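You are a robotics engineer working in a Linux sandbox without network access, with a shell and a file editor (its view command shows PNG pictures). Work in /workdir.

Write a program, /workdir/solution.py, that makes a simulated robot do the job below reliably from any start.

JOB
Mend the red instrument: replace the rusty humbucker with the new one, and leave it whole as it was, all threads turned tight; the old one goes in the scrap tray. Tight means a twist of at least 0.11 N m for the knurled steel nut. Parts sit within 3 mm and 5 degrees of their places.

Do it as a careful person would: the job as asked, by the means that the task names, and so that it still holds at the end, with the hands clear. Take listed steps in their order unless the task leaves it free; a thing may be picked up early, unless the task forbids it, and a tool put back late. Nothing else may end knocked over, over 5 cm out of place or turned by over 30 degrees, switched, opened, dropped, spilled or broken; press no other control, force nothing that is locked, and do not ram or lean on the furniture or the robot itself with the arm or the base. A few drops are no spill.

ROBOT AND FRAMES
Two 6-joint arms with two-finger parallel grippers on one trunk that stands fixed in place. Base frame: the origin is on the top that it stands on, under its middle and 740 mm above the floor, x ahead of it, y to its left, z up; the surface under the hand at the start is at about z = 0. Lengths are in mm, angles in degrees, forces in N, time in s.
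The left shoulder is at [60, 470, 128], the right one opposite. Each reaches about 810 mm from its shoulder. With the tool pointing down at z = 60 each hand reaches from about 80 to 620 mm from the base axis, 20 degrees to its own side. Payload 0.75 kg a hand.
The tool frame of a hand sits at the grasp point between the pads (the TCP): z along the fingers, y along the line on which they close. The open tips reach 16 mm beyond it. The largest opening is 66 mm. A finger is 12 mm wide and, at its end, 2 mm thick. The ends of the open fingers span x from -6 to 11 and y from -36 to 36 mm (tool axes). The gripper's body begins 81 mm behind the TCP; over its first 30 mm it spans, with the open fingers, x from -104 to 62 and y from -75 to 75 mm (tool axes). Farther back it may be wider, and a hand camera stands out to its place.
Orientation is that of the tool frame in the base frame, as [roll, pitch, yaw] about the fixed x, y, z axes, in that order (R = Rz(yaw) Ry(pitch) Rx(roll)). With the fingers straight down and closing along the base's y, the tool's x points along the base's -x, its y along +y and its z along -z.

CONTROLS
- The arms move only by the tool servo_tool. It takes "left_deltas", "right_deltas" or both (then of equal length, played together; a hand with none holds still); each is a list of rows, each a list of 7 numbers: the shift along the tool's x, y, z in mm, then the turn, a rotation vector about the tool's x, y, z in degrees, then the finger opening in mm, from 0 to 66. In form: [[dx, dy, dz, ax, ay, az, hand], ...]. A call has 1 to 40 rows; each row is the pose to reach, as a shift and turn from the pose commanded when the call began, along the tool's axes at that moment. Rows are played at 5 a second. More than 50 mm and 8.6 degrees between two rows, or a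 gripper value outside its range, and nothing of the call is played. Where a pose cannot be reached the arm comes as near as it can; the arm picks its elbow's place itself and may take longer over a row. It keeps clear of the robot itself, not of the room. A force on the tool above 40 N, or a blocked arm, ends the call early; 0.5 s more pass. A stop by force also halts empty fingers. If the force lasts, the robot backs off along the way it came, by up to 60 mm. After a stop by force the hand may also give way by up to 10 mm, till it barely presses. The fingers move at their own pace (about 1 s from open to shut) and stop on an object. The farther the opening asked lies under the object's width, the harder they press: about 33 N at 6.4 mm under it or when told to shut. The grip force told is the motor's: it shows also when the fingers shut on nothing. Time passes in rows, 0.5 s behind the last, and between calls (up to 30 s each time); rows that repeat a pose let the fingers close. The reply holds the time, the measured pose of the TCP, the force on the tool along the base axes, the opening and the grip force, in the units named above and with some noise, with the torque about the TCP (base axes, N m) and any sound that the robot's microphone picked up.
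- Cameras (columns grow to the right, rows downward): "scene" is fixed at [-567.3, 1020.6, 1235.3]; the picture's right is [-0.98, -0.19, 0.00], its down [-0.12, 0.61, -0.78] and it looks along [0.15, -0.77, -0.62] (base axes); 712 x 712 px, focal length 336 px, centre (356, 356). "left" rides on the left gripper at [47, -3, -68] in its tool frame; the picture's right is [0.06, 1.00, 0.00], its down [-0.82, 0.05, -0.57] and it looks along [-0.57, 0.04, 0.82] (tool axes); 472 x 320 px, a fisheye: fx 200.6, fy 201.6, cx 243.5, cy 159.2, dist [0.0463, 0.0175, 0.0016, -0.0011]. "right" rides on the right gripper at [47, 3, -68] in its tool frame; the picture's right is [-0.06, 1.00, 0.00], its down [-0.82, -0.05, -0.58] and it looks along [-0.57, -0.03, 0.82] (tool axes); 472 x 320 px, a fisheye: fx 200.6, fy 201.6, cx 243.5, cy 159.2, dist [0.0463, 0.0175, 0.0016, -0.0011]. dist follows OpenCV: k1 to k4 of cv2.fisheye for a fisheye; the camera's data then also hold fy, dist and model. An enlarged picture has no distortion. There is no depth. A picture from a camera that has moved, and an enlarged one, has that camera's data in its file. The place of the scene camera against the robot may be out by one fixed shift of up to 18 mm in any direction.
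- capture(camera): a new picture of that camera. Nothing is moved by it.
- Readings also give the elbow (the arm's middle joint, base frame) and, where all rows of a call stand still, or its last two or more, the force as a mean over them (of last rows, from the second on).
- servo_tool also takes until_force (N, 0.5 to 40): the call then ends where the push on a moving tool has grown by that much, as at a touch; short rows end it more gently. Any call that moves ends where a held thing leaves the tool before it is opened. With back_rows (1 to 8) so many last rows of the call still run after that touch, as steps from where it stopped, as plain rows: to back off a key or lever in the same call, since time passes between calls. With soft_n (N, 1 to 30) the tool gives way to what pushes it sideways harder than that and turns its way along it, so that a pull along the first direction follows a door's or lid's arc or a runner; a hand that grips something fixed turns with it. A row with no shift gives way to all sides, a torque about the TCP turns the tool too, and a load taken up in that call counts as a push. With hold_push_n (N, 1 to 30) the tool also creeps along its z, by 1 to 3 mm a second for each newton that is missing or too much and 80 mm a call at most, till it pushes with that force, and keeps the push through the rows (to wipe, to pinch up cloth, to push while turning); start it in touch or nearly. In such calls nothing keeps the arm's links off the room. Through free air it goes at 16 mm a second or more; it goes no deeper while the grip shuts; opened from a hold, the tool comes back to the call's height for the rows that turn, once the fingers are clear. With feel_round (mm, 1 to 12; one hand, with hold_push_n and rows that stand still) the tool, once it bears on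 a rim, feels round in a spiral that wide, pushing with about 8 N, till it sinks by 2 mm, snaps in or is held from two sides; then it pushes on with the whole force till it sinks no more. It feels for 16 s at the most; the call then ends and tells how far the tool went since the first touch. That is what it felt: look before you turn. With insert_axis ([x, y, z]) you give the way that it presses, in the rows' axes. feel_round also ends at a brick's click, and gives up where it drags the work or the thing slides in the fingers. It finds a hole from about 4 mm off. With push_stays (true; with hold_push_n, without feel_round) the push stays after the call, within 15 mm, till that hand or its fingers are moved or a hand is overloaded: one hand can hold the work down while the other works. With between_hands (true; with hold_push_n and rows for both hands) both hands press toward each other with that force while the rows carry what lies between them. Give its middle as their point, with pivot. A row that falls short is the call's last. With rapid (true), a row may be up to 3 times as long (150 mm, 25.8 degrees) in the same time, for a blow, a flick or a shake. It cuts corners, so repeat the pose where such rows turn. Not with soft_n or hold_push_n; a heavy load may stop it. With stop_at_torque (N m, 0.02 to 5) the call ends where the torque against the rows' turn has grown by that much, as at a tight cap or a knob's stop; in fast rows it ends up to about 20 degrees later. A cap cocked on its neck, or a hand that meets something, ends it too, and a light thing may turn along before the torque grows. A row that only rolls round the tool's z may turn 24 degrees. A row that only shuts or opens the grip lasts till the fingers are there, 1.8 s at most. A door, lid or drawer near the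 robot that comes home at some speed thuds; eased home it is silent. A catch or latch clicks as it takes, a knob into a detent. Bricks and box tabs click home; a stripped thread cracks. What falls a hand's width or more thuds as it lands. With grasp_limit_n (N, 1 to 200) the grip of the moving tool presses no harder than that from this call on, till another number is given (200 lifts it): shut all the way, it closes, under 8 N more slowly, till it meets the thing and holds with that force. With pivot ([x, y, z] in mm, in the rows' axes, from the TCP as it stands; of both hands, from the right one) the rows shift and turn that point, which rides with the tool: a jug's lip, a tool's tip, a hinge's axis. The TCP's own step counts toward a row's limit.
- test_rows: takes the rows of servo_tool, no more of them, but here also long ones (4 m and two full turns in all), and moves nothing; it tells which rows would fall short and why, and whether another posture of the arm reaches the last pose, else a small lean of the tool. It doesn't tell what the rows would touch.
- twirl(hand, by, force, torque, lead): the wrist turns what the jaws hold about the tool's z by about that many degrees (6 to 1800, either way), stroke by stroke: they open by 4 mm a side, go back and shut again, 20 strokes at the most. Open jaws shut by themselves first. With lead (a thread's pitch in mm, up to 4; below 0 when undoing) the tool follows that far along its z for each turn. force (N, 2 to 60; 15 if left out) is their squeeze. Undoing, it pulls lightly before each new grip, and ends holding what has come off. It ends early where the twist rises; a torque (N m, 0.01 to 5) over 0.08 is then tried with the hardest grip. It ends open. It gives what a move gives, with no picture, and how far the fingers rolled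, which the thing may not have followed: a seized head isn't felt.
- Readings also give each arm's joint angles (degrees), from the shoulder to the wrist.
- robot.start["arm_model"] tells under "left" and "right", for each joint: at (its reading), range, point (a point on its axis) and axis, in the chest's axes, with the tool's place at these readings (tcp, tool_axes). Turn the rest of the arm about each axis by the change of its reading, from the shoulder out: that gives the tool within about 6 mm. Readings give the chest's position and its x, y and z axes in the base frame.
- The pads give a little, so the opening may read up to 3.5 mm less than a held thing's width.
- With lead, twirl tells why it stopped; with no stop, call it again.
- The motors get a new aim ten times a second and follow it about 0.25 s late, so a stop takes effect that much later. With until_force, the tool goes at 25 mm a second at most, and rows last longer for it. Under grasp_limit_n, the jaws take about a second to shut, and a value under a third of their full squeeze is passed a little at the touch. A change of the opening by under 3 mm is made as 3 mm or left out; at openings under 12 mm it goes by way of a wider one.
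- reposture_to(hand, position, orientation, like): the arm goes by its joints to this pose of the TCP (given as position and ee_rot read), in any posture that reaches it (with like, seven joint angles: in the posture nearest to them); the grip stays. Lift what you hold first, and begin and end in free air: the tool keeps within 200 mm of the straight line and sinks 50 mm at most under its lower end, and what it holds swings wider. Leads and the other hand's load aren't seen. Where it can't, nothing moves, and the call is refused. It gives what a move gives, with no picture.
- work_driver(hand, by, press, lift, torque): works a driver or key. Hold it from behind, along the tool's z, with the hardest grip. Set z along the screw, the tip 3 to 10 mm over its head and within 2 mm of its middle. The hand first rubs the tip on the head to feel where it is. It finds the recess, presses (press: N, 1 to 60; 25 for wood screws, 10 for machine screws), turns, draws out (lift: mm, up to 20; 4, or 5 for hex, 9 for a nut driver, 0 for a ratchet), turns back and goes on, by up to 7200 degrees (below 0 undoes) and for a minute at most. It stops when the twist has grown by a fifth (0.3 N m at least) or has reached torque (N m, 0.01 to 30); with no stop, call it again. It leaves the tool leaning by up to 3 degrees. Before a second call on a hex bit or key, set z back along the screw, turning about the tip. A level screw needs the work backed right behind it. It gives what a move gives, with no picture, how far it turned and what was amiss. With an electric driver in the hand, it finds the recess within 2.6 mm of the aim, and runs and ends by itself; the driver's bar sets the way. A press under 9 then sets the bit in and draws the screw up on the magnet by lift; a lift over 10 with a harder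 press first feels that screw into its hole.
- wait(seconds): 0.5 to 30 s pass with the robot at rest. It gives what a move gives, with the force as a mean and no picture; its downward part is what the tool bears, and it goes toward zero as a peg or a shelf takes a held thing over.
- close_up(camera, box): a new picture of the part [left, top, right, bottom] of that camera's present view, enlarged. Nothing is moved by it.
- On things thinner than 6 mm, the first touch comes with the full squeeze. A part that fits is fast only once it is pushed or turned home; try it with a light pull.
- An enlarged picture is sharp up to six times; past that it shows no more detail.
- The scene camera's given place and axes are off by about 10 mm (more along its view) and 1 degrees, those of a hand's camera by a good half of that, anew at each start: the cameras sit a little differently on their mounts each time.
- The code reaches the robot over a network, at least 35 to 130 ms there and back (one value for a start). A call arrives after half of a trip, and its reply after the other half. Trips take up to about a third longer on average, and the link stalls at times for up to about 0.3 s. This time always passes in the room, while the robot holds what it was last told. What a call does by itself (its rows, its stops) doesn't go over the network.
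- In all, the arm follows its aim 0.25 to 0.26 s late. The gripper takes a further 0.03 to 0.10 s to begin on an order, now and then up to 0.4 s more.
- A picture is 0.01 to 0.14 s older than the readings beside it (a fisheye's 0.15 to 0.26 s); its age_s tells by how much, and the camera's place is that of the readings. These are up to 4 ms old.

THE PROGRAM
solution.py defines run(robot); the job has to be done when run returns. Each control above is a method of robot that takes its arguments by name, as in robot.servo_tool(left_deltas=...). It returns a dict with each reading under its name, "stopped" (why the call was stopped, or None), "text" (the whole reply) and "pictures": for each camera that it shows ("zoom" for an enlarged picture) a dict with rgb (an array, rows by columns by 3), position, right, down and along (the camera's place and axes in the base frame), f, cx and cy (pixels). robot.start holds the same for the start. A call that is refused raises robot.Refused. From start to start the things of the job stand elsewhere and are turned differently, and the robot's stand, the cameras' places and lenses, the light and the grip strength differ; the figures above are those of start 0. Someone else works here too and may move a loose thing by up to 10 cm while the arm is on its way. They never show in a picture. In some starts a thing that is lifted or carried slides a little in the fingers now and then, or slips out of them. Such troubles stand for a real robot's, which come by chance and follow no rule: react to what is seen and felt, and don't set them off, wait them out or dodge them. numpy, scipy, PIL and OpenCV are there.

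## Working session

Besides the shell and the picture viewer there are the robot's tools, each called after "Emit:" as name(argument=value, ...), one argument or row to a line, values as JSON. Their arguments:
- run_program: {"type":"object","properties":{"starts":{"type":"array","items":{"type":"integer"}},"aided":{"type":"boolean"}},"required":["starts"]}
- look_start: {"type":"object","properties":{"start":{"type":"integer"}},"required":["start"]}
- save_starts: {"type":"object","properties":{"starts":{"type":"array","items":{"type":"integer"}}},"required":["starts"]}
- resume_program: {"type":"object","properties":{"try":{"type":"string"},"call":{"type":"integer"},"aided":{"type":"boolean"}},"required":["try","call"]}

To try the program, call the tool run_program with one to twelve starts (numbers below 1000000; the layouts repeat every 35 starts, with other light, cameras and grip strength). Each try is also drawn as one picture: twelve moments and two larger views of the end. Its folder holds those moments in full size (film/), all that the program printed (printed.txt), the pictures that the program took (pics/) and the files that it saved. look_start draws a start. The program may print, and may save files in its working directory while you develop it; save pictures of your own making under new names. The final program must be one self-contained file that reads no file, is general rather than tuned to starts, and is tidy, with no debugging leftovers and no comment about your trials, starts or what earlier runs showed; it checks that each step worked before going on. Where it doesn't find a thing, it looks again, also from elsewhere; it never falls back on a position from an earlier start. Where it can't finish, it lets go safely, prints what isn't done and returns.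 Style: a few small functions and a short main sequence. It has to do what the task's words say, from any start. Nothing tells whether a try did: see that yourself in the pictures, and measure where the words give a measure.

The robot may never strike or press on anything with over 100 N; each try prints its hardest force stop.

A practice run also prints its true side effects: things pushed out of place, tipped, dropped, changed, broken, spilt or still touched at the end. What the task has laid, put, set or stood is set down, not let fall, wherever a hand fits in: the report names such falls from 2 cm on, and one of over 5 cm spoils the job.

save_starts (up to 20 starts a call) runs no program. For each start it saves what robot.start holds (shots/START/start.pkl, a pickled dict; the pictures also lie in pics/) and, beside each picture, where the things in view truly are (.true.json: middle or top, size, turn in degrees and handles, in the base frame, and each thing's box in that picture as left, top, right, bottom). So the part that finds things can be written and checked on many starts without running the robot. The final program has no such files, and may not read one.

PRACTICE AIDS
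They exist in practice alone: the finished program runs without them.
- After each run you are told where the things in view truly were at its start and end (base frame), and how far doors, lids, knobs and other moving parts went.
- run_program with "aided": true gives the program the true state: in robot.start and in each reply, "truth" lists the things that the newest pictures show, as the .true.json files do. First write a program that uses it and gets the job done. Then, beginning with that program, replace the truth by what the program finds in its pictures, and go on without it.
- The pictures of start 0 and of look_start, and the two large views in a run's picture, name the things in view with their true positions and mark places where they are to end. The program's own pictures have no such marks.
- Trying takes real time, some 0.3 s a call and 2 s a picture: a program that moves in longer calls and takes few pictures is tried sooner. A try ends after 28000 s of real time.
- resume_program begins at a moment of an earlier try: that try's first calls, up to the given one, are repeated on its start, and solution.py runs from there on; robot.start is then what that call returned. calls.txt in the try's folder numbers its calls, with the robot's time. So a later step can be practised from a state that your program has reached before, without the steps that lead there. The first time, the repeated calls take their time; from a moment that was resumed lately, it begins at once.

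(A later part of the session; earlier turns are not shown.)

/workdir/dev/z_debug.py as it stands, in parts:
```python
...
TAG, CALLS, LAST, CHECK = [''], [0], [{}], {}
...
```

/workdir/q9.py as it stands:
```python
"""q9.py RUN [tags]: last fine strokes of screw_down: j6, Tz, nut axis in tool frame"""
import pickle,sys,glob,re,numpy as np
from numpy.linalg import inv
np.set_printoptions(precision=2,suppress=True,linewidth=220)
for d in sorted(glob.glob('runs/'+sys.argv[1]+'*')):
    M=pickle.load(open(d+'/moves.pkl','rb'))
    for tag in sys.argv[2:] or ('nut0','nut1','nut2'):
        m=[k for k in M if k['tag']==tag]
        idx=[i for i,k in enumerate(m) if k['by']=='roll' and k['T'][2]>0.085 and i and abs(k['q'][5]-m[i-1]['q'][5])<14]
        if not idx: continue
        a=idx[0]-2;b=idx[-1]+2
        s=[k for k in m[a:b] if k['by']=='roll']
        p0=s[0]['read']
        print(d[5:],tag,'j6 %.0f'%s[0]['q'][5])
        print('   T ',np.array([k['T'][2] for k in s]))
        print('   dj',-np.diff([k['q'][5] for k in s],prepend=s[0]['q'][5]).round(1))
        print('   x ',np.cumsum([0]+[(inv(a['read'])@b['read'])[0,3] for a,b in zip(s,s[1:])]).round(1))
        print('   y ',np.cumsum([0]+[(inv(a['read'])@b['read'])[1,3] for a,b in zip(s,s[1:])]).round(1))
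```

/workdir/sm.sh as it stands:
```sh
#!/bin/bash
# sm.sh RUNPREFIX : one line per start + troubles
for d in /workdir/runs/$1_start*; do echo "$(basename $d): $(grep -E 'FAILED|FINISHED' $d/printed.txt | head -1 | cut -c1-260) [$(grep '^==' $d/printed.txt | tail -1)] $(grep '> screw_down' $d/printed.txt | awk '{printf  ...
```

Emit:
run_program(
  starts=[1,18,31,15,26,33,16,28],
  aided=true,
)

```text
start 1: the program ran to its end; ended at 1459 s after 1129 calls; force stops 0; side effects: none; picture: runs/047_start1/film.png
truly, at the start (base frame, mm): new humbucker middle [253.0, -275.0, 14.0], turned 87.0 degrees; scratch plate middle [349.0, 17.0, 58.0], turned -90.0 degrees; knurled steel nut middle [277.0, 65.0, 56.0], turned -90.0 degrees; knurled steel nut middle [270.0, 15.0, 56.0], turned -90.0 degrees; knurled steel nut middle [266.0, -33.0, 56.0], turned -90.0 degrees; dome knob middle [277.0, 65.0, 71.0], turned -90.0 degrees; dome knob middle [270.0, 15.0, 71.0], turned -90.0 degrees; rusty humbucker middle [366.0, -13.0, 50.0], turned -90.0 degrees; leaflet middle [623.0, -112.0, 133.0], turned -92.0 degrees; scrap tray middle [519.0, -424.0, 15.0], turned -85.0 degrees; bass tuner middle [202.0, 325.0, 28.0], turned -92.0 degrees
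truly, at the end (base frame, mm): new humbucker middle [366.0, -14.0, 50.0], turned 90.0 degrees; scratch plate middle [349.0, 16.0, 58.0], turned -90.0 degrees; knurled steel nut middle [277.0, 65.0, 56.0], turned -82.0 degrees; knurled steel nut middle [270.0, 15.0, 56.0], turned -89.0 degrees; knurled steel nut middle [266.0, -33.0, 56.0], turned -84.0 degrees; dome knob middle [277.0, 65.0, 71.0], turned -91.0 degrees; dome knob middle [270.0, 15.0, 71.0], turned -89.0 degrees; rusty humbucker middle [506.0, -430.0, 18.0], turned -176.0 degrees; scrap tray top [519.0, -424.0, 4.0], turned -85.0 degrees; bass tuner middle [202.0, 325.0, 28.0], turned -92.0 degrees; bass tuner middle [204.0, 440.0, 28.0], turned -88.0 degrees; scrap tray middle [519.0, -424.0, 15.0], turned -85.0 degrees; bass neck middle [415.0, 566.0, 13.0], turned -90.0 degrees; leaflet middle [623.0, -112.0, 133.0], turned -92.0 degrees; bass tuner middle [201.0, 555.0, 28.0], turned -94.0 degrees; folded teal t-shirt middle [324.0, -648.0, 31.0], turned -89.0 degrees

start 18: the program ran to its end; ended at 1652 s after 1514 calls; force stops 0; side effects: none; picture: runs/047_start18/film.png
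truly, at the start (base frame, mm): new humbucker middle [61.0, -158.0, 14.0], turned 154.0 degrees; scratch plate middle [349.0, 17.0, 58.0], turned -90.0 degrees; knurled steel nut middle [277.0, 65.0, 56.0], turned -90.0 degrees; knurled steel nut middle [270.0, 15.0, 56.0], turned -90.0 degrees; knurled steel nut middle [266.0, -33.0, 56.0], turned -90.0 degrees; dome knob middle [277.0, 65.0, 71.0], turned -90.0 degrees; dome knob middle [270.0, 15.0, 71.0], turned -90.0 degrees; rusty humbucker middle [366.0, -13.0, 50.0], turned -90.0 degrees; scrap tray top [320.0, -390.0, 4.0], turned 10.0 degrees; scrap tray middle [320.0, -390.0, 15.0], turned 10.0 degrees; bass tuner middle [202.0, 325.0, 28.0], turned -92.0 degrees; leaflet middle [600.0, -168.0, 133.0], turned -91.0 degrees
truly, at the end (base frame, mm): new humbucker middle [366.0, -13.0, 50.0], turned 90.0 degrees; scratch plate middle [350.0, 16.0, 58.0], turned -90.0 degrees; knurled steel nut middle [277.0, 65.0, 56.0], turned -144.0 degrees; knurled steel nut middle [270.0, 15.0, 56.0], turned -137.0 degrees; knurled steel nut middle [266.0, -33.0, 56.0], turned 99.0 degrees; dome knob middle [277.0, 65.0, 71.0], turned -92.0 degrees; dome knob middle [270.0, 15.0, 71.0], turned -91.0 degrees; rusty humbucker middle [312.0, -389.0, 18.0], turned -169.0 degrees; scrap tray top [320.0, -390.0, 4.0], turned 10.0 degrees; scrap tray middle [320.0, -390.0, 15.0], turned 10.0 degrees; bass tuner middle [202.0, 325.0, 28.0], turned -92.0 degrees; bass tuner middle [204.0, 440.0, 28.0], turned -88.0 degrees; leaflet middle [600.0, -168.0, 133.0], turned -91.0 degrees; bass neck middle [415.0, 566.0, 13.0], turned -90.0 degrees; bass tuner middle [201.0, 555.0, 28.0], turned -94.0 degrees; folded teal t-shirt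 middle [324.0, -648.0, 31.0], turned -89.0 degrees

start 31: the program ran to its end; ended at 1606 s after 1239 calls; force stops 0; side effects: none; picture: runs/047_start31/film.png
truly, at the start (base frame, mm): new humbucker middle [137.0, -188.0, 14.0], turned 26.0 degrees; scratch plate middle [349.0, -33.0, 58.0], turned -90.0 degrees; knurled steel nut middle [266.0, -83.0, 56.0], turned -90.0 degrees; rusty humbucker middle [366.0, -63.0, 50.0], turned -90.0 degrees; scrap tray top [287.0, -438.0, 4.0], turned 53.0 degrees; bass neck middle [415.0, 516.0, 13.0], turned -90.0 degrees; scrap tray middle [287.0, -438.0, 15.0], turned 53.0 degrees; bass tuner middle [201.0, 505.0, 28.0], turned -94.0 degrees; bass tuner middle [204.0, 390.0, 28.0], turned -88.0 degrees; folded teal t-shirt middle [324.0, -698.0, 31.0], turned -89.0 degrees; bass tuner middle [204.0, 620.0, 28.0], turned -87.0 degrees; leaflet middle [605.0, 707.0, 133.0], turned -90.0 degrees; folded teal t-shirt middle [327.0, -694.0, 10.0], turned -91.0 degrees; bass tuner middle [202.0, 275.0, 28.0], turned -92.0 degrees; leaflet middle [608.0, -117.0, 133.0], turned -85.0 degrees
truly, at the end (base frame, mm): new humbucker middle [367.0, -63.0, 50.0], turned 90.0 degrees; scratch plate middle [350.0, -34.0, 58.0], turned -90.0 degrees; knurled steel nut middle [277.0, 15.0, 56.0], turned -89.0 degrees; knurled steel nut middle [270.0, -35.0, 56.0], turned -104.0 degrees; knurled steel nut middle [266.0, -83.0, 56.0], turned 112.0 degrees; dome knob middle [277.0, 15.0, 71.0], turned -97.0 degrees; dome knob middle [270.0, -35.0, 71.0], turned -104.0 degrees; rusty humbucker middle [280.0, -430.0, 18.0], turned 144.0 degrees; scrap tray top [287.0, -438.0, 4.0], turned 53.0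 degrees; bass tuner middle [202.0, 275.0, 28.0], turned -92.0 degrees; scrap tray middle [287.0, -438.0, 15.0], turned 53.0 degrees; bass tuner middle [204.0, 390.0, 28.0], turned -88.0 degrees; bass neck middle [415.0, 516.0, 13.0], turned -90.0 degrees; bass tuner middle [201.0, 505.0, 28.0], turned -94.0 degrees; leaflet middle [608.0, -117.0, 133.0], turned -85.0 degrees; bass tuner middle [204.0, 620.0, 28.0], turned -87.0 degrees

start 15: the program ran to its end; ended at 1470 s after 1111 calls; force stops 0; side effects: none; picture: runs/047_start15/film.png
truly, at the start (base frame, mm): new humbucker middle [86.0, -244.0, 14.0], turned -84.0 degrees; scratch plate middle [349.0, 17.0, 58.0], turned -90.0 degrees; knurled steel nut middle [277.0, 65.0, 56.0], turned -90.0 degrees; knurled steel nut middle [270.0, 15.0, 56.0], turned -90.0 degrees; knurled steel nut middle [266.0, -33.0, 56.0], turned -90.0 degrees; dome knob middle [277.0, 65.0, 71.0], turned -90.0 degrees; dome knob middle [270.0, 15.0, 71.0], turned -90.0 degrees; rusty humbucker middle [366.0, -13.0, 50.0], turned -90.0 degrees; scrap tray top [361.0, -364.0, 4.0], turned -97.0 degrees; scrap tray middle [361.0, -364.0, 15.0], turned -97.0 degrees; bass tuner middle [202.0, 325.0, 28.0], turned -92.0 degrees; leaflet middle [629.0, -167.0, 133.0], turned -90.0 degrees
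truly, at the end (base frame, mm): new humbucker middle [366.0, -12.0, 50.0], turned -90.0 degrees; scratch plate middle [350.0, 16.0, 58.0], turned -90.0 degrees; knurled steel nut middle [277.0, 65.0, 56.0], turned -49.0 degrees; knurled steel nut middle [270.0, 15.0, 56.0], turned -67.0 degrees; knurled steel nut middle [266.0, -33.0, 56.0], turned -87.0 degrees; dome knob middle [277.0, 65.0, 71.0], turned -101.0 degrees; dome knob middle [270.0, 15.0, 71.0], turned -92.0 degrees; rusty humbucker middle [349.0, -364.0, 18.0], turned 172.0 degrees; scrap tray top [361.0, -364.0, 4.0], turned -97.0 degrees; scrap tray middle [361.0, -364.0, 15.0], turned -97.0 degrees; bass tuner middle [202.0, 325.0, 28.0], turned -92.0 degrees; bass tuner middle [204.0, 440.0, 28.0], turned -88.0 degrees; leaflet middle [629.0, -167.0, 133.0], turned -90.0 degrees; bass neck middle [415.0, 566.0, 13.0], turned -90.0 degrees; bass tuner middle [201.0, 555.0, 28.0], turned -94.0 degrees; folded teal t-shirt middle [324.0, -648.0, 31.0], turned -89.0 degrees

start 26: the program ran to its end; ended at 1591 s after 1281 calls; force stops 0; side effects: none; picture: runs/047_start26/film.png
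truly, at the start (base frame, mm): new humbucker middle [131.0, -137.0, 14.0], turned -168.0 degrees; scratch plate middle [349.0, 17.0, 58.0], turned -90.0 degrees; knurled steel nut middle [277.0, 65.0, 56.0], turned -90.0 degrees; knurled steel nut middle [270.0, 15.0, 56.0], turned -90.0 degrees; knurled steel nut middle [266.0, -33.0, 56.0], turned -90.0 degrees; dome knob middle [277.0, 65.0, 71.0], turned -90.0 degrees; dome knob middle [270.0, 15.0, 71.0], turned -90.0 degrees; rusty humbucker middle [366.0, -13.0, 50.0], turned -90.0 degrees; scrap tray top [399.0, -354.0, 4.0], turned -57.0 degrees; scrap tray middle [399.0, -354.0, 15.0], turned -57.0 degrees; leaflet middle [619.0, -129.0, 133.0], turned -93.0 degrees; bass tuner middle [202.0, 325.0, 28.0], turned -92.0 degrees; folded teal t-shirt middle [324.0, -648.0, 31.0], turned -89.0 degrees
truly, at the end (base frame, mm): new humbucker middle [366.0, -13.0, 50.0], turned -90.0 degrees; scratch plate middle [350.0, 16.0, 58.0], turned -90.0 degrees; knurled steel nut middle [277.0, 65.0, 56.0], turned -45.0 degrees; knurled steel nut middle [270.0, 15.0, 56.0], turned -90.0 degrees; knurled steel nut middle [266.0, -33.0, 56.0], turned -88.0 degrees; dome knob middle [277.0, 65.0, 71.0], turned -92.0 degrees; dome knob middle [270.0, 15.0, 71.0], turned -93.0 degrees; rusty humbucker middle [383.0, -369.0, 18.0], turned -149.0 degrees; scrap tray top [399.0, -354.0, 4.0], turned -57.0 degrees; bass tuner middle [202.0, 325.0, 28.0], turned -92.0 degrees; scrap tray middle [399.0, -354.0, 15.0], turned -57.0 degrees; bass tuner middle [204.0, 440.0, 28.0], turned -88.0 degrees; leaflet middle [619.0, -129.0, 133.0], turned -93.0 degrees; bass neck middle [415.0, 566.0, 13.0], turned -90.0 degrees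; bass tuner middle [201.0, 555.0, 28.0], turned -94.0 degrees; folded teal t-shirt middle [324.0, -648.0, 31.0], turned -89.0 degrees

start 33: the program ran to its end; ended at 1474 s after 1177 calls; force stops 0; side effects: none; picture: runs/047_start33/film.png
truly, at the start (base frame, mm): new humbucker middle [181.0, -46.0, 14.0], turned -38.0 degrees; scratch plate middle [349.0, 17.0, 58.0], turned -90.0 degrees; knurled steel nut middle [277.0, 65.0, 56.0], turned -90.0 degrees; knurled steel nut middle [270.0, 15.0, 56.0], turned -90.0 degrees; knurled steel nut middle [266.0, -33.0, 56.0], turned -90.0 degrees; dome knob middle [277.0, 65.0, 71.0], turned -90.0 degrees; dome knob middle [270.0, 15.0, 71.0], turned -90.0 degrees; rusty humbucker middle [366.0, -13.0, 50.0], turned -90.0 degrees; scrap tray top [275.0, -337.0, 4.0], turned -103.0 degrees; scrap tray middle [275.0, -337.0, 15.0], turned -103.0 degrees; leaflet middle [603.0, -131.0, 133.0], turned -89.0 degrees; bass tuner middle [202.0, 325.0, 28.0], turned -92.0 degrees
truly, at the end (base frame, mm): new humbucker middle [366.0, -13.0, 50.0], turned -90.0 degrees; scratch plate middle [349.0, 17.0, 58.0], turned -89.0 degrees; knurled steel nut middle [277.0, 65.0, 56.0], turned -85.0 degrees; knurled steel nut middle [270.0, 15.0, 56.0], turned -109.0 degrees; knurled steel nut middle [266.0, -33.0, 56.0], turned -105.0 degrees; dome knob middle [277.0, 65.0, 71.0], turned -92.0 degrees; dome knob middle [270.0, 15.0, 71.0], turned -88.0 degrees; rusty humbucker middle [263.0, -338.0, 18.0], turned 165.0 degrees; scrap tray top [275.0, -337.0, 4.0], turned -103.0 degrees; scrap tray middle [275.0, -337.0, 15.0], turned -103.0 degrees; bass tuner middle [202.0, 325.0, 28.0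], turned -92.0 degrees; bass tuner middle [204.0, 440.0, 28.0], turned -88.0 degrees; leaflet middle [603.0, -131.0, 133.0], turned -89.0 degrees; bass neck middle [415.0, 566.0, 13.0], turned -90.0 degrees; bass tuner middle [201.0, 555.0, 28.0], turned -94.0 degrees; folded teal t-shirt middle [324.0, -648.0, 31.0], turned -89.0 degrees

start 16: the program ran to its end; ended at 802 s after 582 calls; force stops 0; side effects: new humbucker is still touched; scratch plate is still touched; picture: runs/047_start16/film.png
truly, at the start (base frame, mm): new humbucker middle [286.0, -292.0, 14.0], turned -54.0 degrees; scratch plate middle [349.0, 17.0, 58.0], turned -90.0 degrees; knurled steel nut middle [277.0, 65.0, 56.0], turned -90.0 degrees; knurled steel nut middle [270.0, 15.0, 56.0], turned -90.0 degrees; knurled steel nut middle [266.0, -33.0, 56.0], turned -90.0 degrees; dome knob middle [277.0, 65.0, 71.0], turned -90.0 degrees; dome knob middle [270.0, 15.0, 71.0], turned -90.0 degrees; rusty humbucker middle [366.0, -13.0, 50.0], turned -90.0 degrees; scrap tray top [374.0, -421.0, 4.0], turned -96.0 degrees; scrap tray middle [374.0, -421.0, 15.0], turned -96.0 degrees; bass tuner middle [202.0, 325.0, 28.0], turned -92.0 degrees; leaflet middle [598.0, -184.0, 133.0], turned -89.0 degrees
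truly, at the end (base frame, mm): new humbucker middle [368.0, -12.0, 68.0], turned -90.0 degrees; scratch plate middle [315.0, 220.0, 125.0], turned -90.0 degrees; knurled steel nut middle [223.0, 139.0, 4.0], turned -59.0 degrees; knurled steel nut middle [300.0, 164.0, 4.0], turned -49.0 degrees; knurled steel nut middle [203.0, 232.0, 4.0], turned -38.0 degrees; dome knob middle [248.0, 177.0, 9.0], turned -90.0 degrees; dome knob middle [203.0, 185.0, 9.0], turned -90.0 degrees; rusty humbucker middle [363.0, -422.0, 18.0], turned 174.0 degrees; scrap tray top [374.0, -421.0, 4.0], turned -96.0 degrees; bass tuner middle [202.0, 325.0, 28.0], turned -92.0 degrees; leaflet middle [598.0, -184.0, 133.0], turned -89.0 degrees; bass tuner middle [204.0, 440.0, 28.0], turned -88.0 degrees; bass neck middle [415.0, 566.0, 13.0], turned -90.0 degrees; scrap tray middle [374.0, -421.0, 15.0], turned -96.0 degrees; bass tuner middle [201.0, 555.0, 28.0], turned -94.0 degrees

start 28: the program ran to its end; ended at 1173 s after 1772 calls; force stops 0; side effects: new humbucker is still touched; scratch plate is still touched; picture: runs/047_start28/film.png
truly, at the start (base frame, mm): new humbucker middle [94.0, -134.0, 14.0], turned 3.0 degrees; scratch plate middle [349.0, 17.0, 58.0], turned -90.0 degrees; knurled steel nut middle [277.0, 65.0, 56.0], turned -90.0 degrees; knurled steel nut middle [270.0, 15.0, 56.0], turned -90.0 degrees; knurled steel nut middle [266.0, -33.0, 56.0], turned -90.0 degrees; dome knob middle [277.0, 65.0, 71.0], turned -90.0 degrees; dome knob middle [270.0, 15.0, 71.0], turned -90.0 degrees; rusty humbucker middle [366.0, -13.0, 50.0], turned -90.0 degrees; scrap tray top [297.0, -423.0, 4.0], turned -90.0 degrees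; scrap tray middle [297.0, -423.0, 15.0], turned -90.0 degrees; leaflet middle [627.0, -79.0, 133.0], turned -91.0 degrees; bass tuner middle [202.0, 325.0, 28.0], turned -92.0 degrees; folded teal t-shirt middle [324.0, -648.0, 31.0], turned -89.0 degrees; folded teal t-shirt middle [327.0, -644.0, 10.0], turned -91.0 degrees
truly, at the end (base frame, mm): new humbucker middle [86.0, -134.0, 14.0], turned 3.0 degrees; scratch plate middle [310.0, 226.0, 119.0], turned -90.0 degrees; knurled steel nut middle [176.0, 144.0, 4.0], turned -71.0 degrees; dome knob middle [243.0, 180.0, 9.0], turned -90.0 degrees; dome knob middle [225.0, 134.0, 9.0], turned -90.0 degrees; rusty humbucker middle [281.0, -426.0, 18.0], turned 179.0 degrees; scrap tray top [297.0, -423.0, 4.0], turned -90.0 degrees; bass tuner middle [202.0, 325.0, 28.0], turned -92.0 degrees; bass tuner middle [204.0, 440.0, 28.0], turned -88.0 degrees; scrap tray middle [297.0, -423.0, 15.0], turned -90.0 degrees; bass neck middle [415.0, 566.0, 13.0], turned -90.0 degrees; leaflet middle [627.0, -79.0, 133.0], turned -91.0 degrees; bass tuner middle [201.0, 555.0, 28.0], turned -94.0 degrees
```

```bash
cd /workdir; ./sm.sh 047; python3 q9.py 047 | grep -v '   y \|   dj' | cut -c1-200 | head -90
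```

```text
047_start1: FINISHED [== clear call 1121] 0.220 0.200 0.185  2 snaps heard: pop heard: pop 
      1     supplies  > fix False
      1     new Trying again: the right hand met something on its way
047_start15: FINISHED [== clear call 1103] 0.195 0.205 0.205  2 snaps heard: pop heard: pop 
047_start16: FAILED new the right hand cannot reach [365. -25. 136.] ||  ['run', 'carry_out', 'fit_new', 'handle', 'rise', 'move', 'move'] [== new call 474]  0 snaps heard: pop heard: pop 
      1     new Trying again: the right hand met something on its way
047_start18: FINISHED [== clear call 1506] 0.205 0.195 0.185  2 snaps heard: pop heard: pop 
      1     supplies  > fix False
      1     new Trying again: the new humbucker is not where it was
      1     new Trying again: the right hand met something on its way
      1     nut2 Trying again: the left hand met something on its way
047_start26: FINISHED [== clear call 1273] 0.190 0.195 0.190  2 snaps heard: pop heard: pop 
      2     new Trying again: the new humbucker slipped out of the fingers
      1     new  > fix False
047_start28: FAILED new the new humbucker got away again and again ||  ['run', 'carry_out', 'fit_new', 'handle'] [== new call 411]  0 snaps heard: pop heard: pop 
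      1     new Trying again: the fingers missed the new humbucker
      1     new  > fix False
      1     new Trying again: the fingers missed the new humbucker
      1     new  > fix False
      1     new Trying again: the fingers missed the new humbucker
      1     new  > fix False
      1     new Trying again: the fingers missed the new humbucker
      1     new  > fix False
      1     new Trying again: the fingers missed the new humbucker
      1     new  > fix False
      3     new Trying again: the fingers missed the new humbucker
047_start31: FINISHED [== clear call 1231] 0.190 0.190 0.185  2 snaps heard: pop heard: pop 
      1     refit Trying again: the left hand met something on its way
047_start33: FINISHED [== clear call 1169] 0.190 0.185 0.215  2 snaps heard: pop heard: pop 
047_start1 nut0 j6 96
   T  [0.02 0.02 0.09 0.05 0.04 0.03 0.03 0.05 0.02 0.   0.   0.04 0.04 0.05 0.05 0.12 0.11 0.11 0.12 0.11 0.14 0.17 0.16 0.22 0.27]
   x  [ 0.  -0.   0.   0.   0.   0.1  0.1  0.1  0.1  0.1  0.1  0.1  0.1  0.1  0.2  0.2  0.2  0.2  0.3  0.3  0.3  0.3  0.2  0.2  0.3]
047_start1 nut1 j6 -10
   T  [0.03 0.04 0.1  0.08 0.08 0.08 0.04 0.11 0.18 0.22 0.19 0.19 0.26]
   x  [ 0.  -0.   0.   0.   0.   0.   0.2  0.3  0.3  0.4  0.7  0.9  0.9]
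047_start1 nut2 j6 -21
   T  [-0.02  0.05  0.1   0.14  0.14  0.15  0.16  0.18  0.24]
   x  [0.  0.1 0.1 0.1 0.2 0.2 0.2 0.2 0.2]
047_start15 nut0 j6 95
   T  [ 0.04  0.03  0.1   0.02  0.11  0.07  0.12  0.03  0.07  0.08  0.07  0.1   0.09  0.07  0.06  0.07  0.04  0.04  0.04  0.    0.01  0.04  0.03  0.03  0.03  0.02  0.    0.03  0.04 -0.02  0.03  0.03 -
  0.05  0.09  0.02  0.04  0.03  0.03  0.01  0.06  0.02  0.01  0.01  0.    0.03  0.05  0.06  0.04  0.1   0.09  0.13  0.12  0.09  0.15  0.16  0.13  0.21  0.23]
   11.6 -321.3   12.4   11.5   11.6   11.7   11.4    3.7    3.4    3.4    3.7   11.8   11.4   11.4   11.5   11.6   11.7   11.1   11.2   11.4   11.2   11.1    3.4    3.3    3.1    2.8    2.8    2.6    
   x  [0.  0.3 0.3 0.3 0.3 0.3 0.4 0.4 0.3 0.3 0.3 0.4 0.3 0.4 0.4 0.5 0.4 0.5 0.4 0.4 0.7 0.6 0.7 0.8 0.8 0.9 1.  0.7 0.8 1.  0.9 1.1 1.3 0.1 0.2 0.  0.  0.2 0.1 0.1 0.2 0.2 0.4 0.5 0.4 0.5 0.5 0.6 0
 0.9 0.9 0.9 0.9 0.8 0.8 0.7 0.7]
 -10.4 -10.8 -10.9 -11.1 -11.3 -11.4 -11.9 -12.3 -12.5 -12.9 -13.6 -14.  -14.2 -14.6 -15.3 -15.7 -15.9 -16.  -16.  -16.3 -16.3 -16.4 -16.8 -16.9 -17.  -17.1]
047_start15 nut1 j6 -42
   T  [0.01 0.08 0.18 0.19 0.16 0.22 0.24]
   x  [ 0.  -0.  -0.1 -0.1 -0.3 -0.3 -0.3]
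047_start15 nut2 j6 -12
   T  [0.05 0.06 0.1  0.12 0.12 0.16 0.13 0.16 0.24 0.22]
   x  [ 0.   0.   0.   0.   0.1  0.1  0.1  0.  -0.1 -0.2]
047_start18 nut0 j6 -41
   T  [ 0.01  0.06  0.09 -0.01  0.    0.07  0.04  0.04  0.06  0.02  0.04  0.04  0.03  0.03 -0.04  0.05  0.04  0.07  0.06  0.02  0.02  0.04  0.04  0.04  0.05  0.03  0.02  0.04  0.    0.02  0.05  0.07  
  0.03  0.02  0.09  0.1   0.12  0.14  0.15  0.15  0.14  0.21  0.25]
   11.2   11.3   11.2   11.7   11.1   11.3   11.5   10.9    2.7    2.6    2.7    2.9    2.4    2.2    2.1    2.1]
   x  [ 0.  -0.   0.   0.   0.   0.1  0.1  0.1  0.3  0.3  0.3  0.3  0.3  0.3 -0.1 -0.9 -0.8 -0.9 -0.9 -1.1 -1.1 -1.1 -1.2 -1.1 -1.2 -1.2 -1.2 -1.2 -1.2 -1.1 -1.2 -1.1 -1.  -1.  -1.  -1.  -1.  -1.1 -1.
 -1.  -1.  -1.1 -1.1]
 -2.7 -2.7 -2.7 -2.8]
047_start18 nut1 j6 129
   T  [ 0.03  0.01  0.09  0.04  0.04  0.09  0.01  0.03  0.07  0.03  0.02  0.05 -0.02  0.05 -0.01  0.02  0.03  0.06  0.04  0.03  0.05  0.03  0.02  0.01  0.11  0.11  0.12  0.14  0.1   0.19  0.16  0.23  
   x  [ 0.   0.1  0.2  0.2  0.1  0.1  0.1  0.1  0.2  0.2  0.   0.   0.1  0.1 -0.   0.1  0.   0.   0.1  0.1  0.1  0.1  0.2  0.1  0.2  0.1  0.1  0.1  0.1  0.1  0.1  0.2  0.2]
047_start18 nut2 j6 -20
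   T  [0.01 0.04 0.12 0.15 0.17 0.2  0.19 0.23]
   x  [ 0.  -0.1 -0.1 -0.1 -0.1  0.   0.   0.1]
047_start26 nut0 j6 -8
   T  [0.   0.02 0.09 0.06 0.07 0.09 0.13 0.1  0.12 0.23 0.14 0.18 0.18 0.2  0.15 0.17 0.22 0.21]
   x  [0.  0.1 0.2 0.2 0.2 0.2 0.2 0.2 0.2 0.2 0.3 0.3 0.4 0.5 0.5 0.5 0.6 0.6]
047_start26 nut1 j6 -29
   T  [0.03 0.07 0.15 0.12 0.19 0.17 0.16 0.18 0.22 0.22]
   x  [0.  0.1 0.2 0.1 0.1 0.1 0.2 0.1 0.1 0. ]
047_start26 nut2 j6 61
   T  [ 0.02  0.05  0.1   0.03  0.04  0.06  0.04  0.06 -0.01  0.03  0.03  0.01  0.1   0.15  0.12  0.16  0.17  0.13  0.19  0.24]
   x  [ 0.   0.1  0.1 -0.1 -0.  -0.1 -0.1 -0.1 -0.1 -0.1 -0.  -0.2 -0.2 -0.2 -0.2 -0.1  0.   0.1  0.1  0.2]
047_start31 nut0 j6 -33
   T  [0.07 0.07 0.11 0.14 0.17 0.2  0.2  0.23]
   x  [0.  0.1 0.1 0.2 0.2 0.4 0.4 0.6]
047_start31 nut1 j6 -53
   T  [0.02 0.07 0.19 0.22 0.21]
   x  [ 0.  -0.1  0.1  0.1  0.2]
047_start31 nut2 j6 -56
   T  [0.01 0.04 0.12 0.1  0.09 0.16 0.15 0.19 0.21 0.21]
   x  [ 0.  -0.3 -0.2 -0.2 -0.3 -0.2 -0.2 -0.1 -0.1 -0.2]
047_start33 nut0 j6 -11
   T  [0.01 0.04 0.09 0.14 0.1  0.12 0.18 0.13 0.1  0.04 0.03 0.11 0.21 0.18 0.23 0.2 ]
   x  [ 0.   0.  -0.1 -0.1 -0.2 -0.2 -0.2 -0.5 -0.5 -0.7 -0.9 -1.2 -1.3 -1.4 -1.4 -1.5]
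047_start33 nut1 j6 153
   T  [ 0.    0.1   0.04  0.02  0.01  0.05  0.02  0.03  0.01  0.09  0.02  0.02  0.01  0.04  0.02  0.01 -0.01  0.03  0.01  0.06  0.01  0.01  0.    0.03  0.06  0.08  0.14  0.18  0.21  0.16  0.26]
   x  [ 0.  -0.  -0.1 -0.1 -0.2 -0.2  0.   0.  -0.  -0.1 -0.1 -0.1  0.   0.   0.   0.1  0.1  0.3  0.3  0.3  0.4  0.4  0.3  0.3  0.4  0.5  1.1  1.1  1.1  1.2  1.3]
047_start33 nut2 j6 -54
   T  [0.07 0.08 0.13 0.2  0.19 0.22 0.26]
   x  [ 0.  -0.3 -0.3 -0.3 -0.3 -0.4 -0.4]
```

```bash
cd /workdir && cat > st.sh <<'E'
#!/bin/bash
# st.sh RUN_startN TAG [width]: compact log of one step
awk -v T="$2" '/^== /{f=($2==T)} f' /workdir/runs/$1/printed.txt | grep -v '^$' | grep -v 'fit closed_model\|fit open_model' | sed 's/stopped in row/SIR/; s/the force on the tool changed by as much as was asked.*//; s/  */ /g' | awk '/ fit /{id=$3; if(id==last){ if($5>best)best=$5; n++; next} else {if(n>1)print "  (",last,n,"best",best,")"; last=id;best=$5;n=1; print; next}} {if(n>1)print "  (",last,n,"best",best,")"; n=0; last=""; print}' | cut -c1-${3:-150}
E
chmod +x st.sh; ./st.sh 047_start16 new
```

```text
== new call 474
 > choose_grasp [ 275.9 -303.5 1.5 34.8 0.8] [-12. 0. -0. 0. 0. -0.] 46.4
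 r rise [ 360.9 -435.8 136. ] miss [ 1.4 -0.5 -4.4] [-0.1 0.4 -0. ] gap 48.4 c476 
 r travel [ 250. -353.4 200. ] miss [-0.9 1.1 -4.6] [-0.7 0.6 -0.1] gap 48.4 c477 
 r travel [ 250. -353.4 200. ] miss [-1. 1.3 1. ] [-0. -0.5 0.4] gap 48.4 c478 
 > fix True [ -7.33 -11.22 -3.94 0.6 0.68 -2.69]
 > free_spot [ 200. -366. 0. -1.2 0. ]
 r travel [ 267.2 -310.9 136. ] miss [-2.6 -1.3 0.6] [ 0.3 -0.2 -0.1] gap 45.2 c483 
 r travel [ 267.2 -310.9 95. ] miss [0.2 0.2 1.7] [ 0.1 -0.3 -0.1] gap 45.2 c484 
 fit new_model #[86] share 0.98 d [ 2.21 2.89 -4.73] [0.85 0.17 0.42]
 r travel [ 269.1 -308.3 47. ] miss [-1. 1. 0.2] [ 0.1 -0.2 -0.1] gap 45.2 c486 
 fit new_model #[87] share 1.00 d [ 0.84 -0.86 -0.43] [ 0.06 -0.55 -0.02]
 r feel [ 269.4 -308.9 29.7] miss [0.1 0.5 0.7] [ 0.2 -0.4 0.2] gap 45.2 c488 
 r grip at [ 269.6 -309.6 29. ] j6 0.3 F [-1.0, -0.1, 2.3] Tz -0.03 gap 37.4 c489 
 r take [ 269.6 -309.6 59. ] miss [ 0.4 0.4 -0.2] [-0.1 0. -0.2] gap 37.4 c490 
 fit new_model #[88] share 0.98 d [-0.43 0.07 0.54] [-0.12 0.06 0.31]
 > see_held True [-12.59 0.06 -1.31 0.06 -0.22 -0.32]
 r rise [ 268.7 -310.1 136. ] miss [-0.4 1. -0.1] [-0. -0.1 0.1] gap 37.4 c492 
 r travel [ 187.5 -365.8 136. ] miss [-0.3 -0.5 -0.7] [-0.3 0.2 0.2] gap 37.4 c493 
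 r travel [ 187.5 -365.8 62.2] miss [ 0.7 0.6 -0.5] [ 0.2 -0.4 0.2] gap 37.4 c494 
 r feel [ 187.5 -365.8 12.2] miss [ 0.7 1.8 -15.8] [ 0.4 -0.6 0.3] gap 37.4 c496 SIR 12 (right hand): 
 r feel [ 187.5 -365.8 12.2] miss [ 0.5 1.6 -15.7] [ 0.5 -0.5 0.4] gap 37.4 c498 SIR 3 (right hand): 
 r grip at [ 187.5 -367.7 28.1] j6 -40.3 F [-1.4, 0.0, -1.8] Tz -0.01 gap 48.4 c499 
 r release [ 188. -367.5 68.1] miss [-1.8 -1.3 -4.1] [-0.2 0.4 0.2] gap 48.4 c500 
 fit new_model #[89] share 1.00 d [-0.72 0.9 0.78] [ 1.38 0.02 -0.13]
 > choose_grasp [ 198.5 -366.8 -3.6 -1.7 1.1] [ 0. 0. 0. 0. -0. 0.] 49.4
 r travel [ 199.3 -368.3 89.9] miss [ 0.2 -1. -2.2] [-0.3 0.3 0. ] gap 48.4 c503 
 fit new_model #[90] share 1.00 d [0.2 0.31 0.44] [-0.05 0.17 -0.02]
 r travel [ 199.3 -367.2 47.1] miss [1.4 1.8 2.7] [ 0.2 -0.4 -0. ] gap 48.4 c505 
 fit new_model #[91] share 1.00 d [ 0.28 -0.81 -0.45] [-0.12 -0.28 -0.01]
 r feel [ 199.3 -367.7 29.9] miss [0.9 0.6 1.1] [ 0.1 -0.7 0.2] gap 48.4 c507 
 r reach [ 199.2 -367.7 29.9] miss [-0.6 -1.2 -1.8] [-0.3 0.4 -0.1] gap 48.4 c508 
 r reach [ 199.3 -367.7 29.9] miss [-0.6 0.1 -0.2] [0.1 0. 0.3] gap 48.4 c509 
 r grip at [ 199.3 -368.8 29.5] j6 -37.0 F [-2.8, -1.5, 0.5] Tz -0.03 gap 37.4 c510 
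 r take [ 199.3 -368.8 59.5] miss [-0.5 -0.7 0.4] [-0.1 0.2 0.1] gap 37.4 c511 
 fit new_model #[92] share 0.99 d [0.07 0.18 0.29] [ 0.25 -0.08 0.07]
 > see_held True [-0.18 0.05 -0.72 -0.25 -0.32 -0.15]
 r rise [ 199.8 -367.9 136. ] miss [-0.1 1.6 -1.6] [-0. -0. -0.2] gap 37.4 c513 
 r travel [361.1 -26.2 136. ] miss [-0.6 1.7 9.2] [ 0.7 -0.7 0.3] gap 37.4 c514 
 > tune right sag [-0.07 -0.96 -1.25 0. 0.27 0.08] friction [0.09 0.91 0.49 0.14 0.18 0.16]
 r travel [361.1 -26.2 108.8] miss [-1.6 1. 2.6] [ 0.2 -0.2 -0. ] gap 37.4 c520 
 > fix True [ -4.65 -14.64 -0.52 -0.47 0.23 -2.99]
 fit new_model #[95] share 0.93 d [0.14 0.02 0.02] [ 0.05 -0.29 0.01]
 > see_held True [-0.39 0.08 -0.64 -0.3 -0.6 -0.15]
 r feel [361. -26.2 88.9] miss [-1.8 -0.9 -2.5] [-0. 0.3 -0. ] gap 37.4 c524 
 r reach [361.1 -26.1 88.9] miss [-0.1 -0.5 -2.6] [-0.3 -0.1 0.1] gap 37.4 c525 
 r reach [361. -26. 88.9] miss [-0.2 -0.3 -4.3] [ 0. 0.1 -0. ] gap 37.4 c526 
 r reach [361. -26. 88.9] miss [-0.3 -0.6 -3.4] [-0.2 0. -0. ] gap 37.4 c527 
 r reach [360.9 -26. 88.9] miss [-0.1 -0.2 -2.9] [-0. 0.1 -0. ] gap 37.4 c528 
 r reach [360.9 -26. 88.9] miss [ 0.1 0.1 -3. ] [ 0.1 -0.1 -0.1] gap 37.4 c529 
 r reach [360.9 -25.9 88.9] miss [-0.2 -0.2 -3.2] [-0.1 0.1 -0. ] gap 37.4 c530 
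 r reach [361. -26. 88.9] miss [-0.4 -0.6 -4.4] [-0.2 0. -0. ] gap 37.4 c531 
 r reach [361. -26. 88.9] miss [-0.3 -0.3 -2.6] [-0. 0.1 -0. ] gap 37.4 c532 
 r reach [361. -26. 88.9] miss [-0.2 -0.3 -2.1] [-0.1 0. -0. ] gap 37.4 c533 
 r reach [361. -26. 88.9] miss [-0.3 -0.4 -1.7] [-0.1 0. -0. ] gap 37.4 c534 
 > fix True [ -4.79 -14.74 -0.51 -0.52 0.29 -2.97]
 fit new_model #[98] share 0.93 d [-0.02 0.04 0. ] [ 0.18 -0.01 0.04]
 > see_held True [-0.37 0.16 -0.65 -0.48 -0.61 -0.2 ]
 r feel [361.1 -26.2 88.9] miss [-0.5 -0.3 -0.9] [-0.1 -0.3 -0.1] gap 37.4 c538 
 > fix True [ -4.7 -14.64 -0.69 -0.52 0.33 -2.97]
 fit new_model #[101] share 0.95 d [-0. -0. 0.] [-0.01 0.01 -0.01]
 > see_held True [-0.37 0.16 -0.65 -0.47 -0.6 -0.19]
 r feel [361.1 -26.2 67.9] miss [ -1.8 -1.4 -18.9] [-0.5 0.2 -0.1] gap 37.4 c543 SIR 7 (right hand): 
 r feel [361.1 -26.2 67.9] miss [ -2.6 -2.5 -20. ] [-0.9 0.6 -0.1] gap 37.4 c545 SIR 6 (right hand): 
 r press at [363.2 -26.4 80.8] j6 -53.5 F [0.5, -0.4, 0.2] Tz -0.01 gap 37.4 c547 the right tool went since the first touch: [-2.8, -4.9, -5.1] | SIR 
 r insert [363.2 -26.4 92.8] miss [-2.1 -0.9 -2.2] [-0.1 0.2 -0.1] gap 37.4 c548 
 fit new_model #[102] share 0.93 d [ 0.41 -0.17 0.28] [-0.71 -5.86 -0.33]
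 > see_held True [-2.39 -0.14 -1.38 0.23 -6.48 -0.1 ]
 r feel [362.3 -26.3 88.2] miss [-1.3 0.5 1.9] [ 0.3 0.2 -0.2] gap 37.4 c550 
 r reach [363.8 -26.6 87.1] miss [-1.5 -0.7 -4.7] [-0.3 0.3 -0.1] gap 37.4 c551 
 r reach [362.3 -26.3 88.2] miss [-1. -1.7 -1.4] [-0.1 0.2 -0. ] gap 37.4 c552 
 r reach [362.2 -26.2 88.2] miss [-0.3 -0.2 1.6] [ 0. -0. 0.] gap 37.4 c553 
 > fix True [ -4.87 -14.51 -0.37 -0.72 0.35 -2.9 ]
 fit new_model #[105] share 0.96 d [ 0.05 0.02 -0.06] [ 0.1 -0.06 0.01]
 > see_held True [-2.45 -0.1 -1.34 0.13 -6.54 -0.11]
 r feel [362.3 -26.3 88.2] miss [-0.2 -0.5 1.1] [ 0.3 0.1 -0. ] gap 37.4 c557 
 > fix True [ -4.93 -14.59 -0.37 -0.69 0.31 -2.93]
 fit new_model #[108] share 0.94 d [-0.02 0.08 0.04] [0.31 0.03 0.07]
 > see_held True [-2.42 0.05 -1.37 -0.17 -6.51 -0.2 ]
 r feel [362.3 -26.3 67.2] miss [ -0.9 -0.3 -21.6] [-0.1 0.3 -0.1] gap 37.4 c562 SIR 3 (right hand): 
 r feel [362.3 -26.3 67.2] miss [ -1.1 -0.5 -14.8] [-0.2 0.5 -0.2] gap 37.4 c564 SIR 6 (right hand): 
 r feel [362.3 -26.3 67.2] miss [ -1.5 -0.8 -16.5] [-0.4 0.7 -0.3] gap 37.4 c566 SIR 4 (right hand): 
 r press at [362.2 -26.3 75. ] j6 -51.4 F [-0.1, -0.9, -0.5] Tz -0.02 gap 37.4 c568 the right tool went since the first touch: [-2.7, -1.5, -7.5] | SI
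 r insert [362.2 -26.3 92.2] miss [-1.2 -0.5 -2.7] [-0.2 0.2 -0.3] gap 37.4 c569 
 fit new_model #[109] share 1.00 d [0.4 0.26 1.02] [-0.43 -7.6 -0.49]
 > see_held True [ -4.69 -0.2 -2.8 0.31 -14.12 0.1 ]
 r feel [364. -26.4 86.9] miss [-1. -0.1 3.5] [ 0.2 0.1 -0. ] gap 37.4 c571 
 r reach [364. -26.4 86.9] miss [0.8 2. 6. ] [ 0.7 -0.4 -0. ] gap 37.4 c572 
 r reach [364. -26.4 86.9] miss [-0.1 0. -1.9] [-0.1 -0. -0.1] gap 37.4 c573 
 > fix True [ -5.16 -14.44 -0.46 -0.98 0.34 -2.77]
 fit new_model #[112] share 1.00 d [ 0.02 -0.09 -0.14] [-0.51 0.12 0.01]
 > see_held True [ -4.72 -0.42 -2.66 0.83 -14. 0.15]
 r feel [364. -26.4 87.1] miss [-0.4 -0.5 1.6] [ 0.6 -0.1 -0.5] gap 37.4 c578 SIR 3 (right hand): 
 r feel [364. -26.4 87.1] miss [-0.9 -0.5 3.6] [ 0.5 -0.1 -0.2] gap 37.4 c580 SIR 3 (right hand): 
 r feel [364. -26.4 87.1] miss [-1.1 -1. 1.9] [ 0.3 0. -0.1] gap 37.4 c582 SIR 3 (right hand): 
Trying again: the right hand met something on its way
FAILED new the right hand cannot reach [365. -25. 136.] || ['run', 'carry_out', 'fit_new', 'handle', 'rise', 'move', 'move']
. . . . . 
```

```bash
cd /workdir && ./st.sh 047_start28 new | head -48
```

```text
== new call 411
 > choose_grasp [ 93.8 -133.5 -0.6 -86.5 0.1] [ 0. 4.87 -0.95 -22. 0. -0. ] 49.4
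 r rise [ 279.4 -427.7 136. ] miss [-0.1 -0.7 -1.7] [-0.2 0.4 -0.2] gap 48.6 c525 
 r travel [ 250. -342.5 200. ] miss [ 1.1 0.1 -1.8] [-0.4 0.3 0.1] gap 48.6 c526 
 r travel [ 250. -342.5 200. ] miss [-0.4 -0.7 1.7] [ 0.2 -0.2 -0. ] gap 48.6 c527 
 > fix True [-2.23 1.86 -2.29 0.66 2.37 4.87]
 > free_spot [ 214. -312. 0. 0.4 0. ]
 r travel [ 121. -132. 134.8] miss [-1. -2.2 3.8] [ 0.4 -0. -0.1] gap 48.6 c532 
 r travel [ 121. -132. 87.6] miss [-0.9 -0.2 2.6] [ 0.7 -0. -0.1] gap 48.6 c533 
 fit new_model #[87] share 1.00 d [ 0.87 -6.58 -6.69] [-2.5 -0.7 0.95]
 r travel [ 105.6 -137.7 41.8] miss [0.4 1.4 1.7] [ 0.2 0. -0.1] gap 48.6 c535 
 fit new_model #[88] share 1.00 d [-0.35 1.94 0.18] [ 0.12 -0.23 0.42]
 r feel [ 98.8 -137. 25.5] miss [-0.3 0.7 1.6] [ 0.3 0. -0.2] gap 48.6 c537 
 r reach [ 99. -136.9 25.5] miss [0.7 1.3 1.4] [ 0. -0. -0.1] gap 48.6 c538 
 r reach [ 98.6 -136.7 25.4] miss [-0.6 -1.2 -0.3] [-0.1 0.1 0.1] gap 48.6 c539 
 r reach [ 98.7 -136.7 25.4] miss [0.2 0.6 0.7] [0.1 0. 0. ] gap 48.6 c540 
 r grip at [ 98.7 -137.5 24.7] j6 -152.2 F [-0.6, -3.4, 0.5] Tz -0.07 gap 40.3 c541 
Trying again: the fingers missed the new humbucker
 r grip at [ 98.5 -137.8 24.8] j6 -152.2 F [0.0, -2.4, 1.7] Tz 0.0 gap 51.3 c542 
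 r release [ 112.9 -134.6 62. ] miss [0.1 0.6 1.5] [ 0.3 -0.2 -0.3] gap 51.3 c543 
 r rise [ 112.8 -135.2 134.8] miss [0.5 0. 0.9] [-0. 0. 0.] gap 51.3 c545 
 r travel [ 250. -138.1 200. ] miss [1.5 0.7 1. ] [ 0.1 -0.2 0.2] gap 66.1 c546 
 > tune right sag [-0. -0.7 -0.47 -0.14 -0.07 -0.17] friction [0.13 0.62 0.46 0.12 0.21 0.14]
 r travel [ 250. -138.1 200. ] miss [-0.8 -0.3 0.5] [-0.1 -0.2 0.2] gap 66.1 c552 
 > fix True [-2.22 -2.23 -0.93 0.2 3.34 4.95]
 fit new_model #[91] share 0.00 d [ 0. -0. 0.] [0. 0. 0.]
  ( #[91] 17 best 0.00 )
 fit new_model #[92] share 0.15 d [ 5.65 -8.91 2.73] [ -8.07 9.44 -14.13]
  ( #[92] 17 best 0.23 )
 fit new_model #[93] share 0.29 d [10.33 -1.34 14.59] [-2.3 -8.81 -1.8 ]
  ( #[93] 21 best 0.41 )
 fit new_model #[94] share 0.32 d [2.36 2.76 1. ] [-0.95 6.28 -0.8 ]
  ( #[94] 17 best 0.38 )
 fit new_model #[95] share 0.34 d [ 2.66 0.68 -1.48] [14.76 -1.07 -5.84]
  ( #[95] 17 best 0.39 )
 fit new_model #[96] share 0.16 d [ 5.19 -7.02 8.74] [-3.35 0.63 0.73]
  ( #[96] 17 best 0.28 )
 fit new_model #[97] share 0.21 d [ 1.31 1.98 -5.47] [ 4.84 12.03 7.44]
  ( #[97] 17 best 0.25 )
 fit new_model #[98] share 0.15 d [ 5.41 1.4 13.34] [-1.52 1.82 17.98]
  ( #[98] 17 best 0.18 )
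 fit new_model #[99] share 0.12 d [ -7.96 -11.12 -7.71] [-3.03 6.65 3.18]
  ( #[99] 17 best 0.15 )
 r travel [ 250. -158.1 200. ] miss [-1.3 0.2 0.7] [ 0.3 0.5 -0.1] gap 66.1 c564 
 r travel [ 250. -158.1 200. ] miss [-0.7 0.8 1.8] [ 0.4 0.2 -0.1] gap 66.1 c565 
 > fix True [-0.49 1.65 5.12 5.3 1.92 4.6 ]
 fit new_model #[102] share 1.00 d [-0.96 3.23 0.04] [ 0.04 -0.78 -1.17]
  ( #[102] 31 best 1.00 )
```

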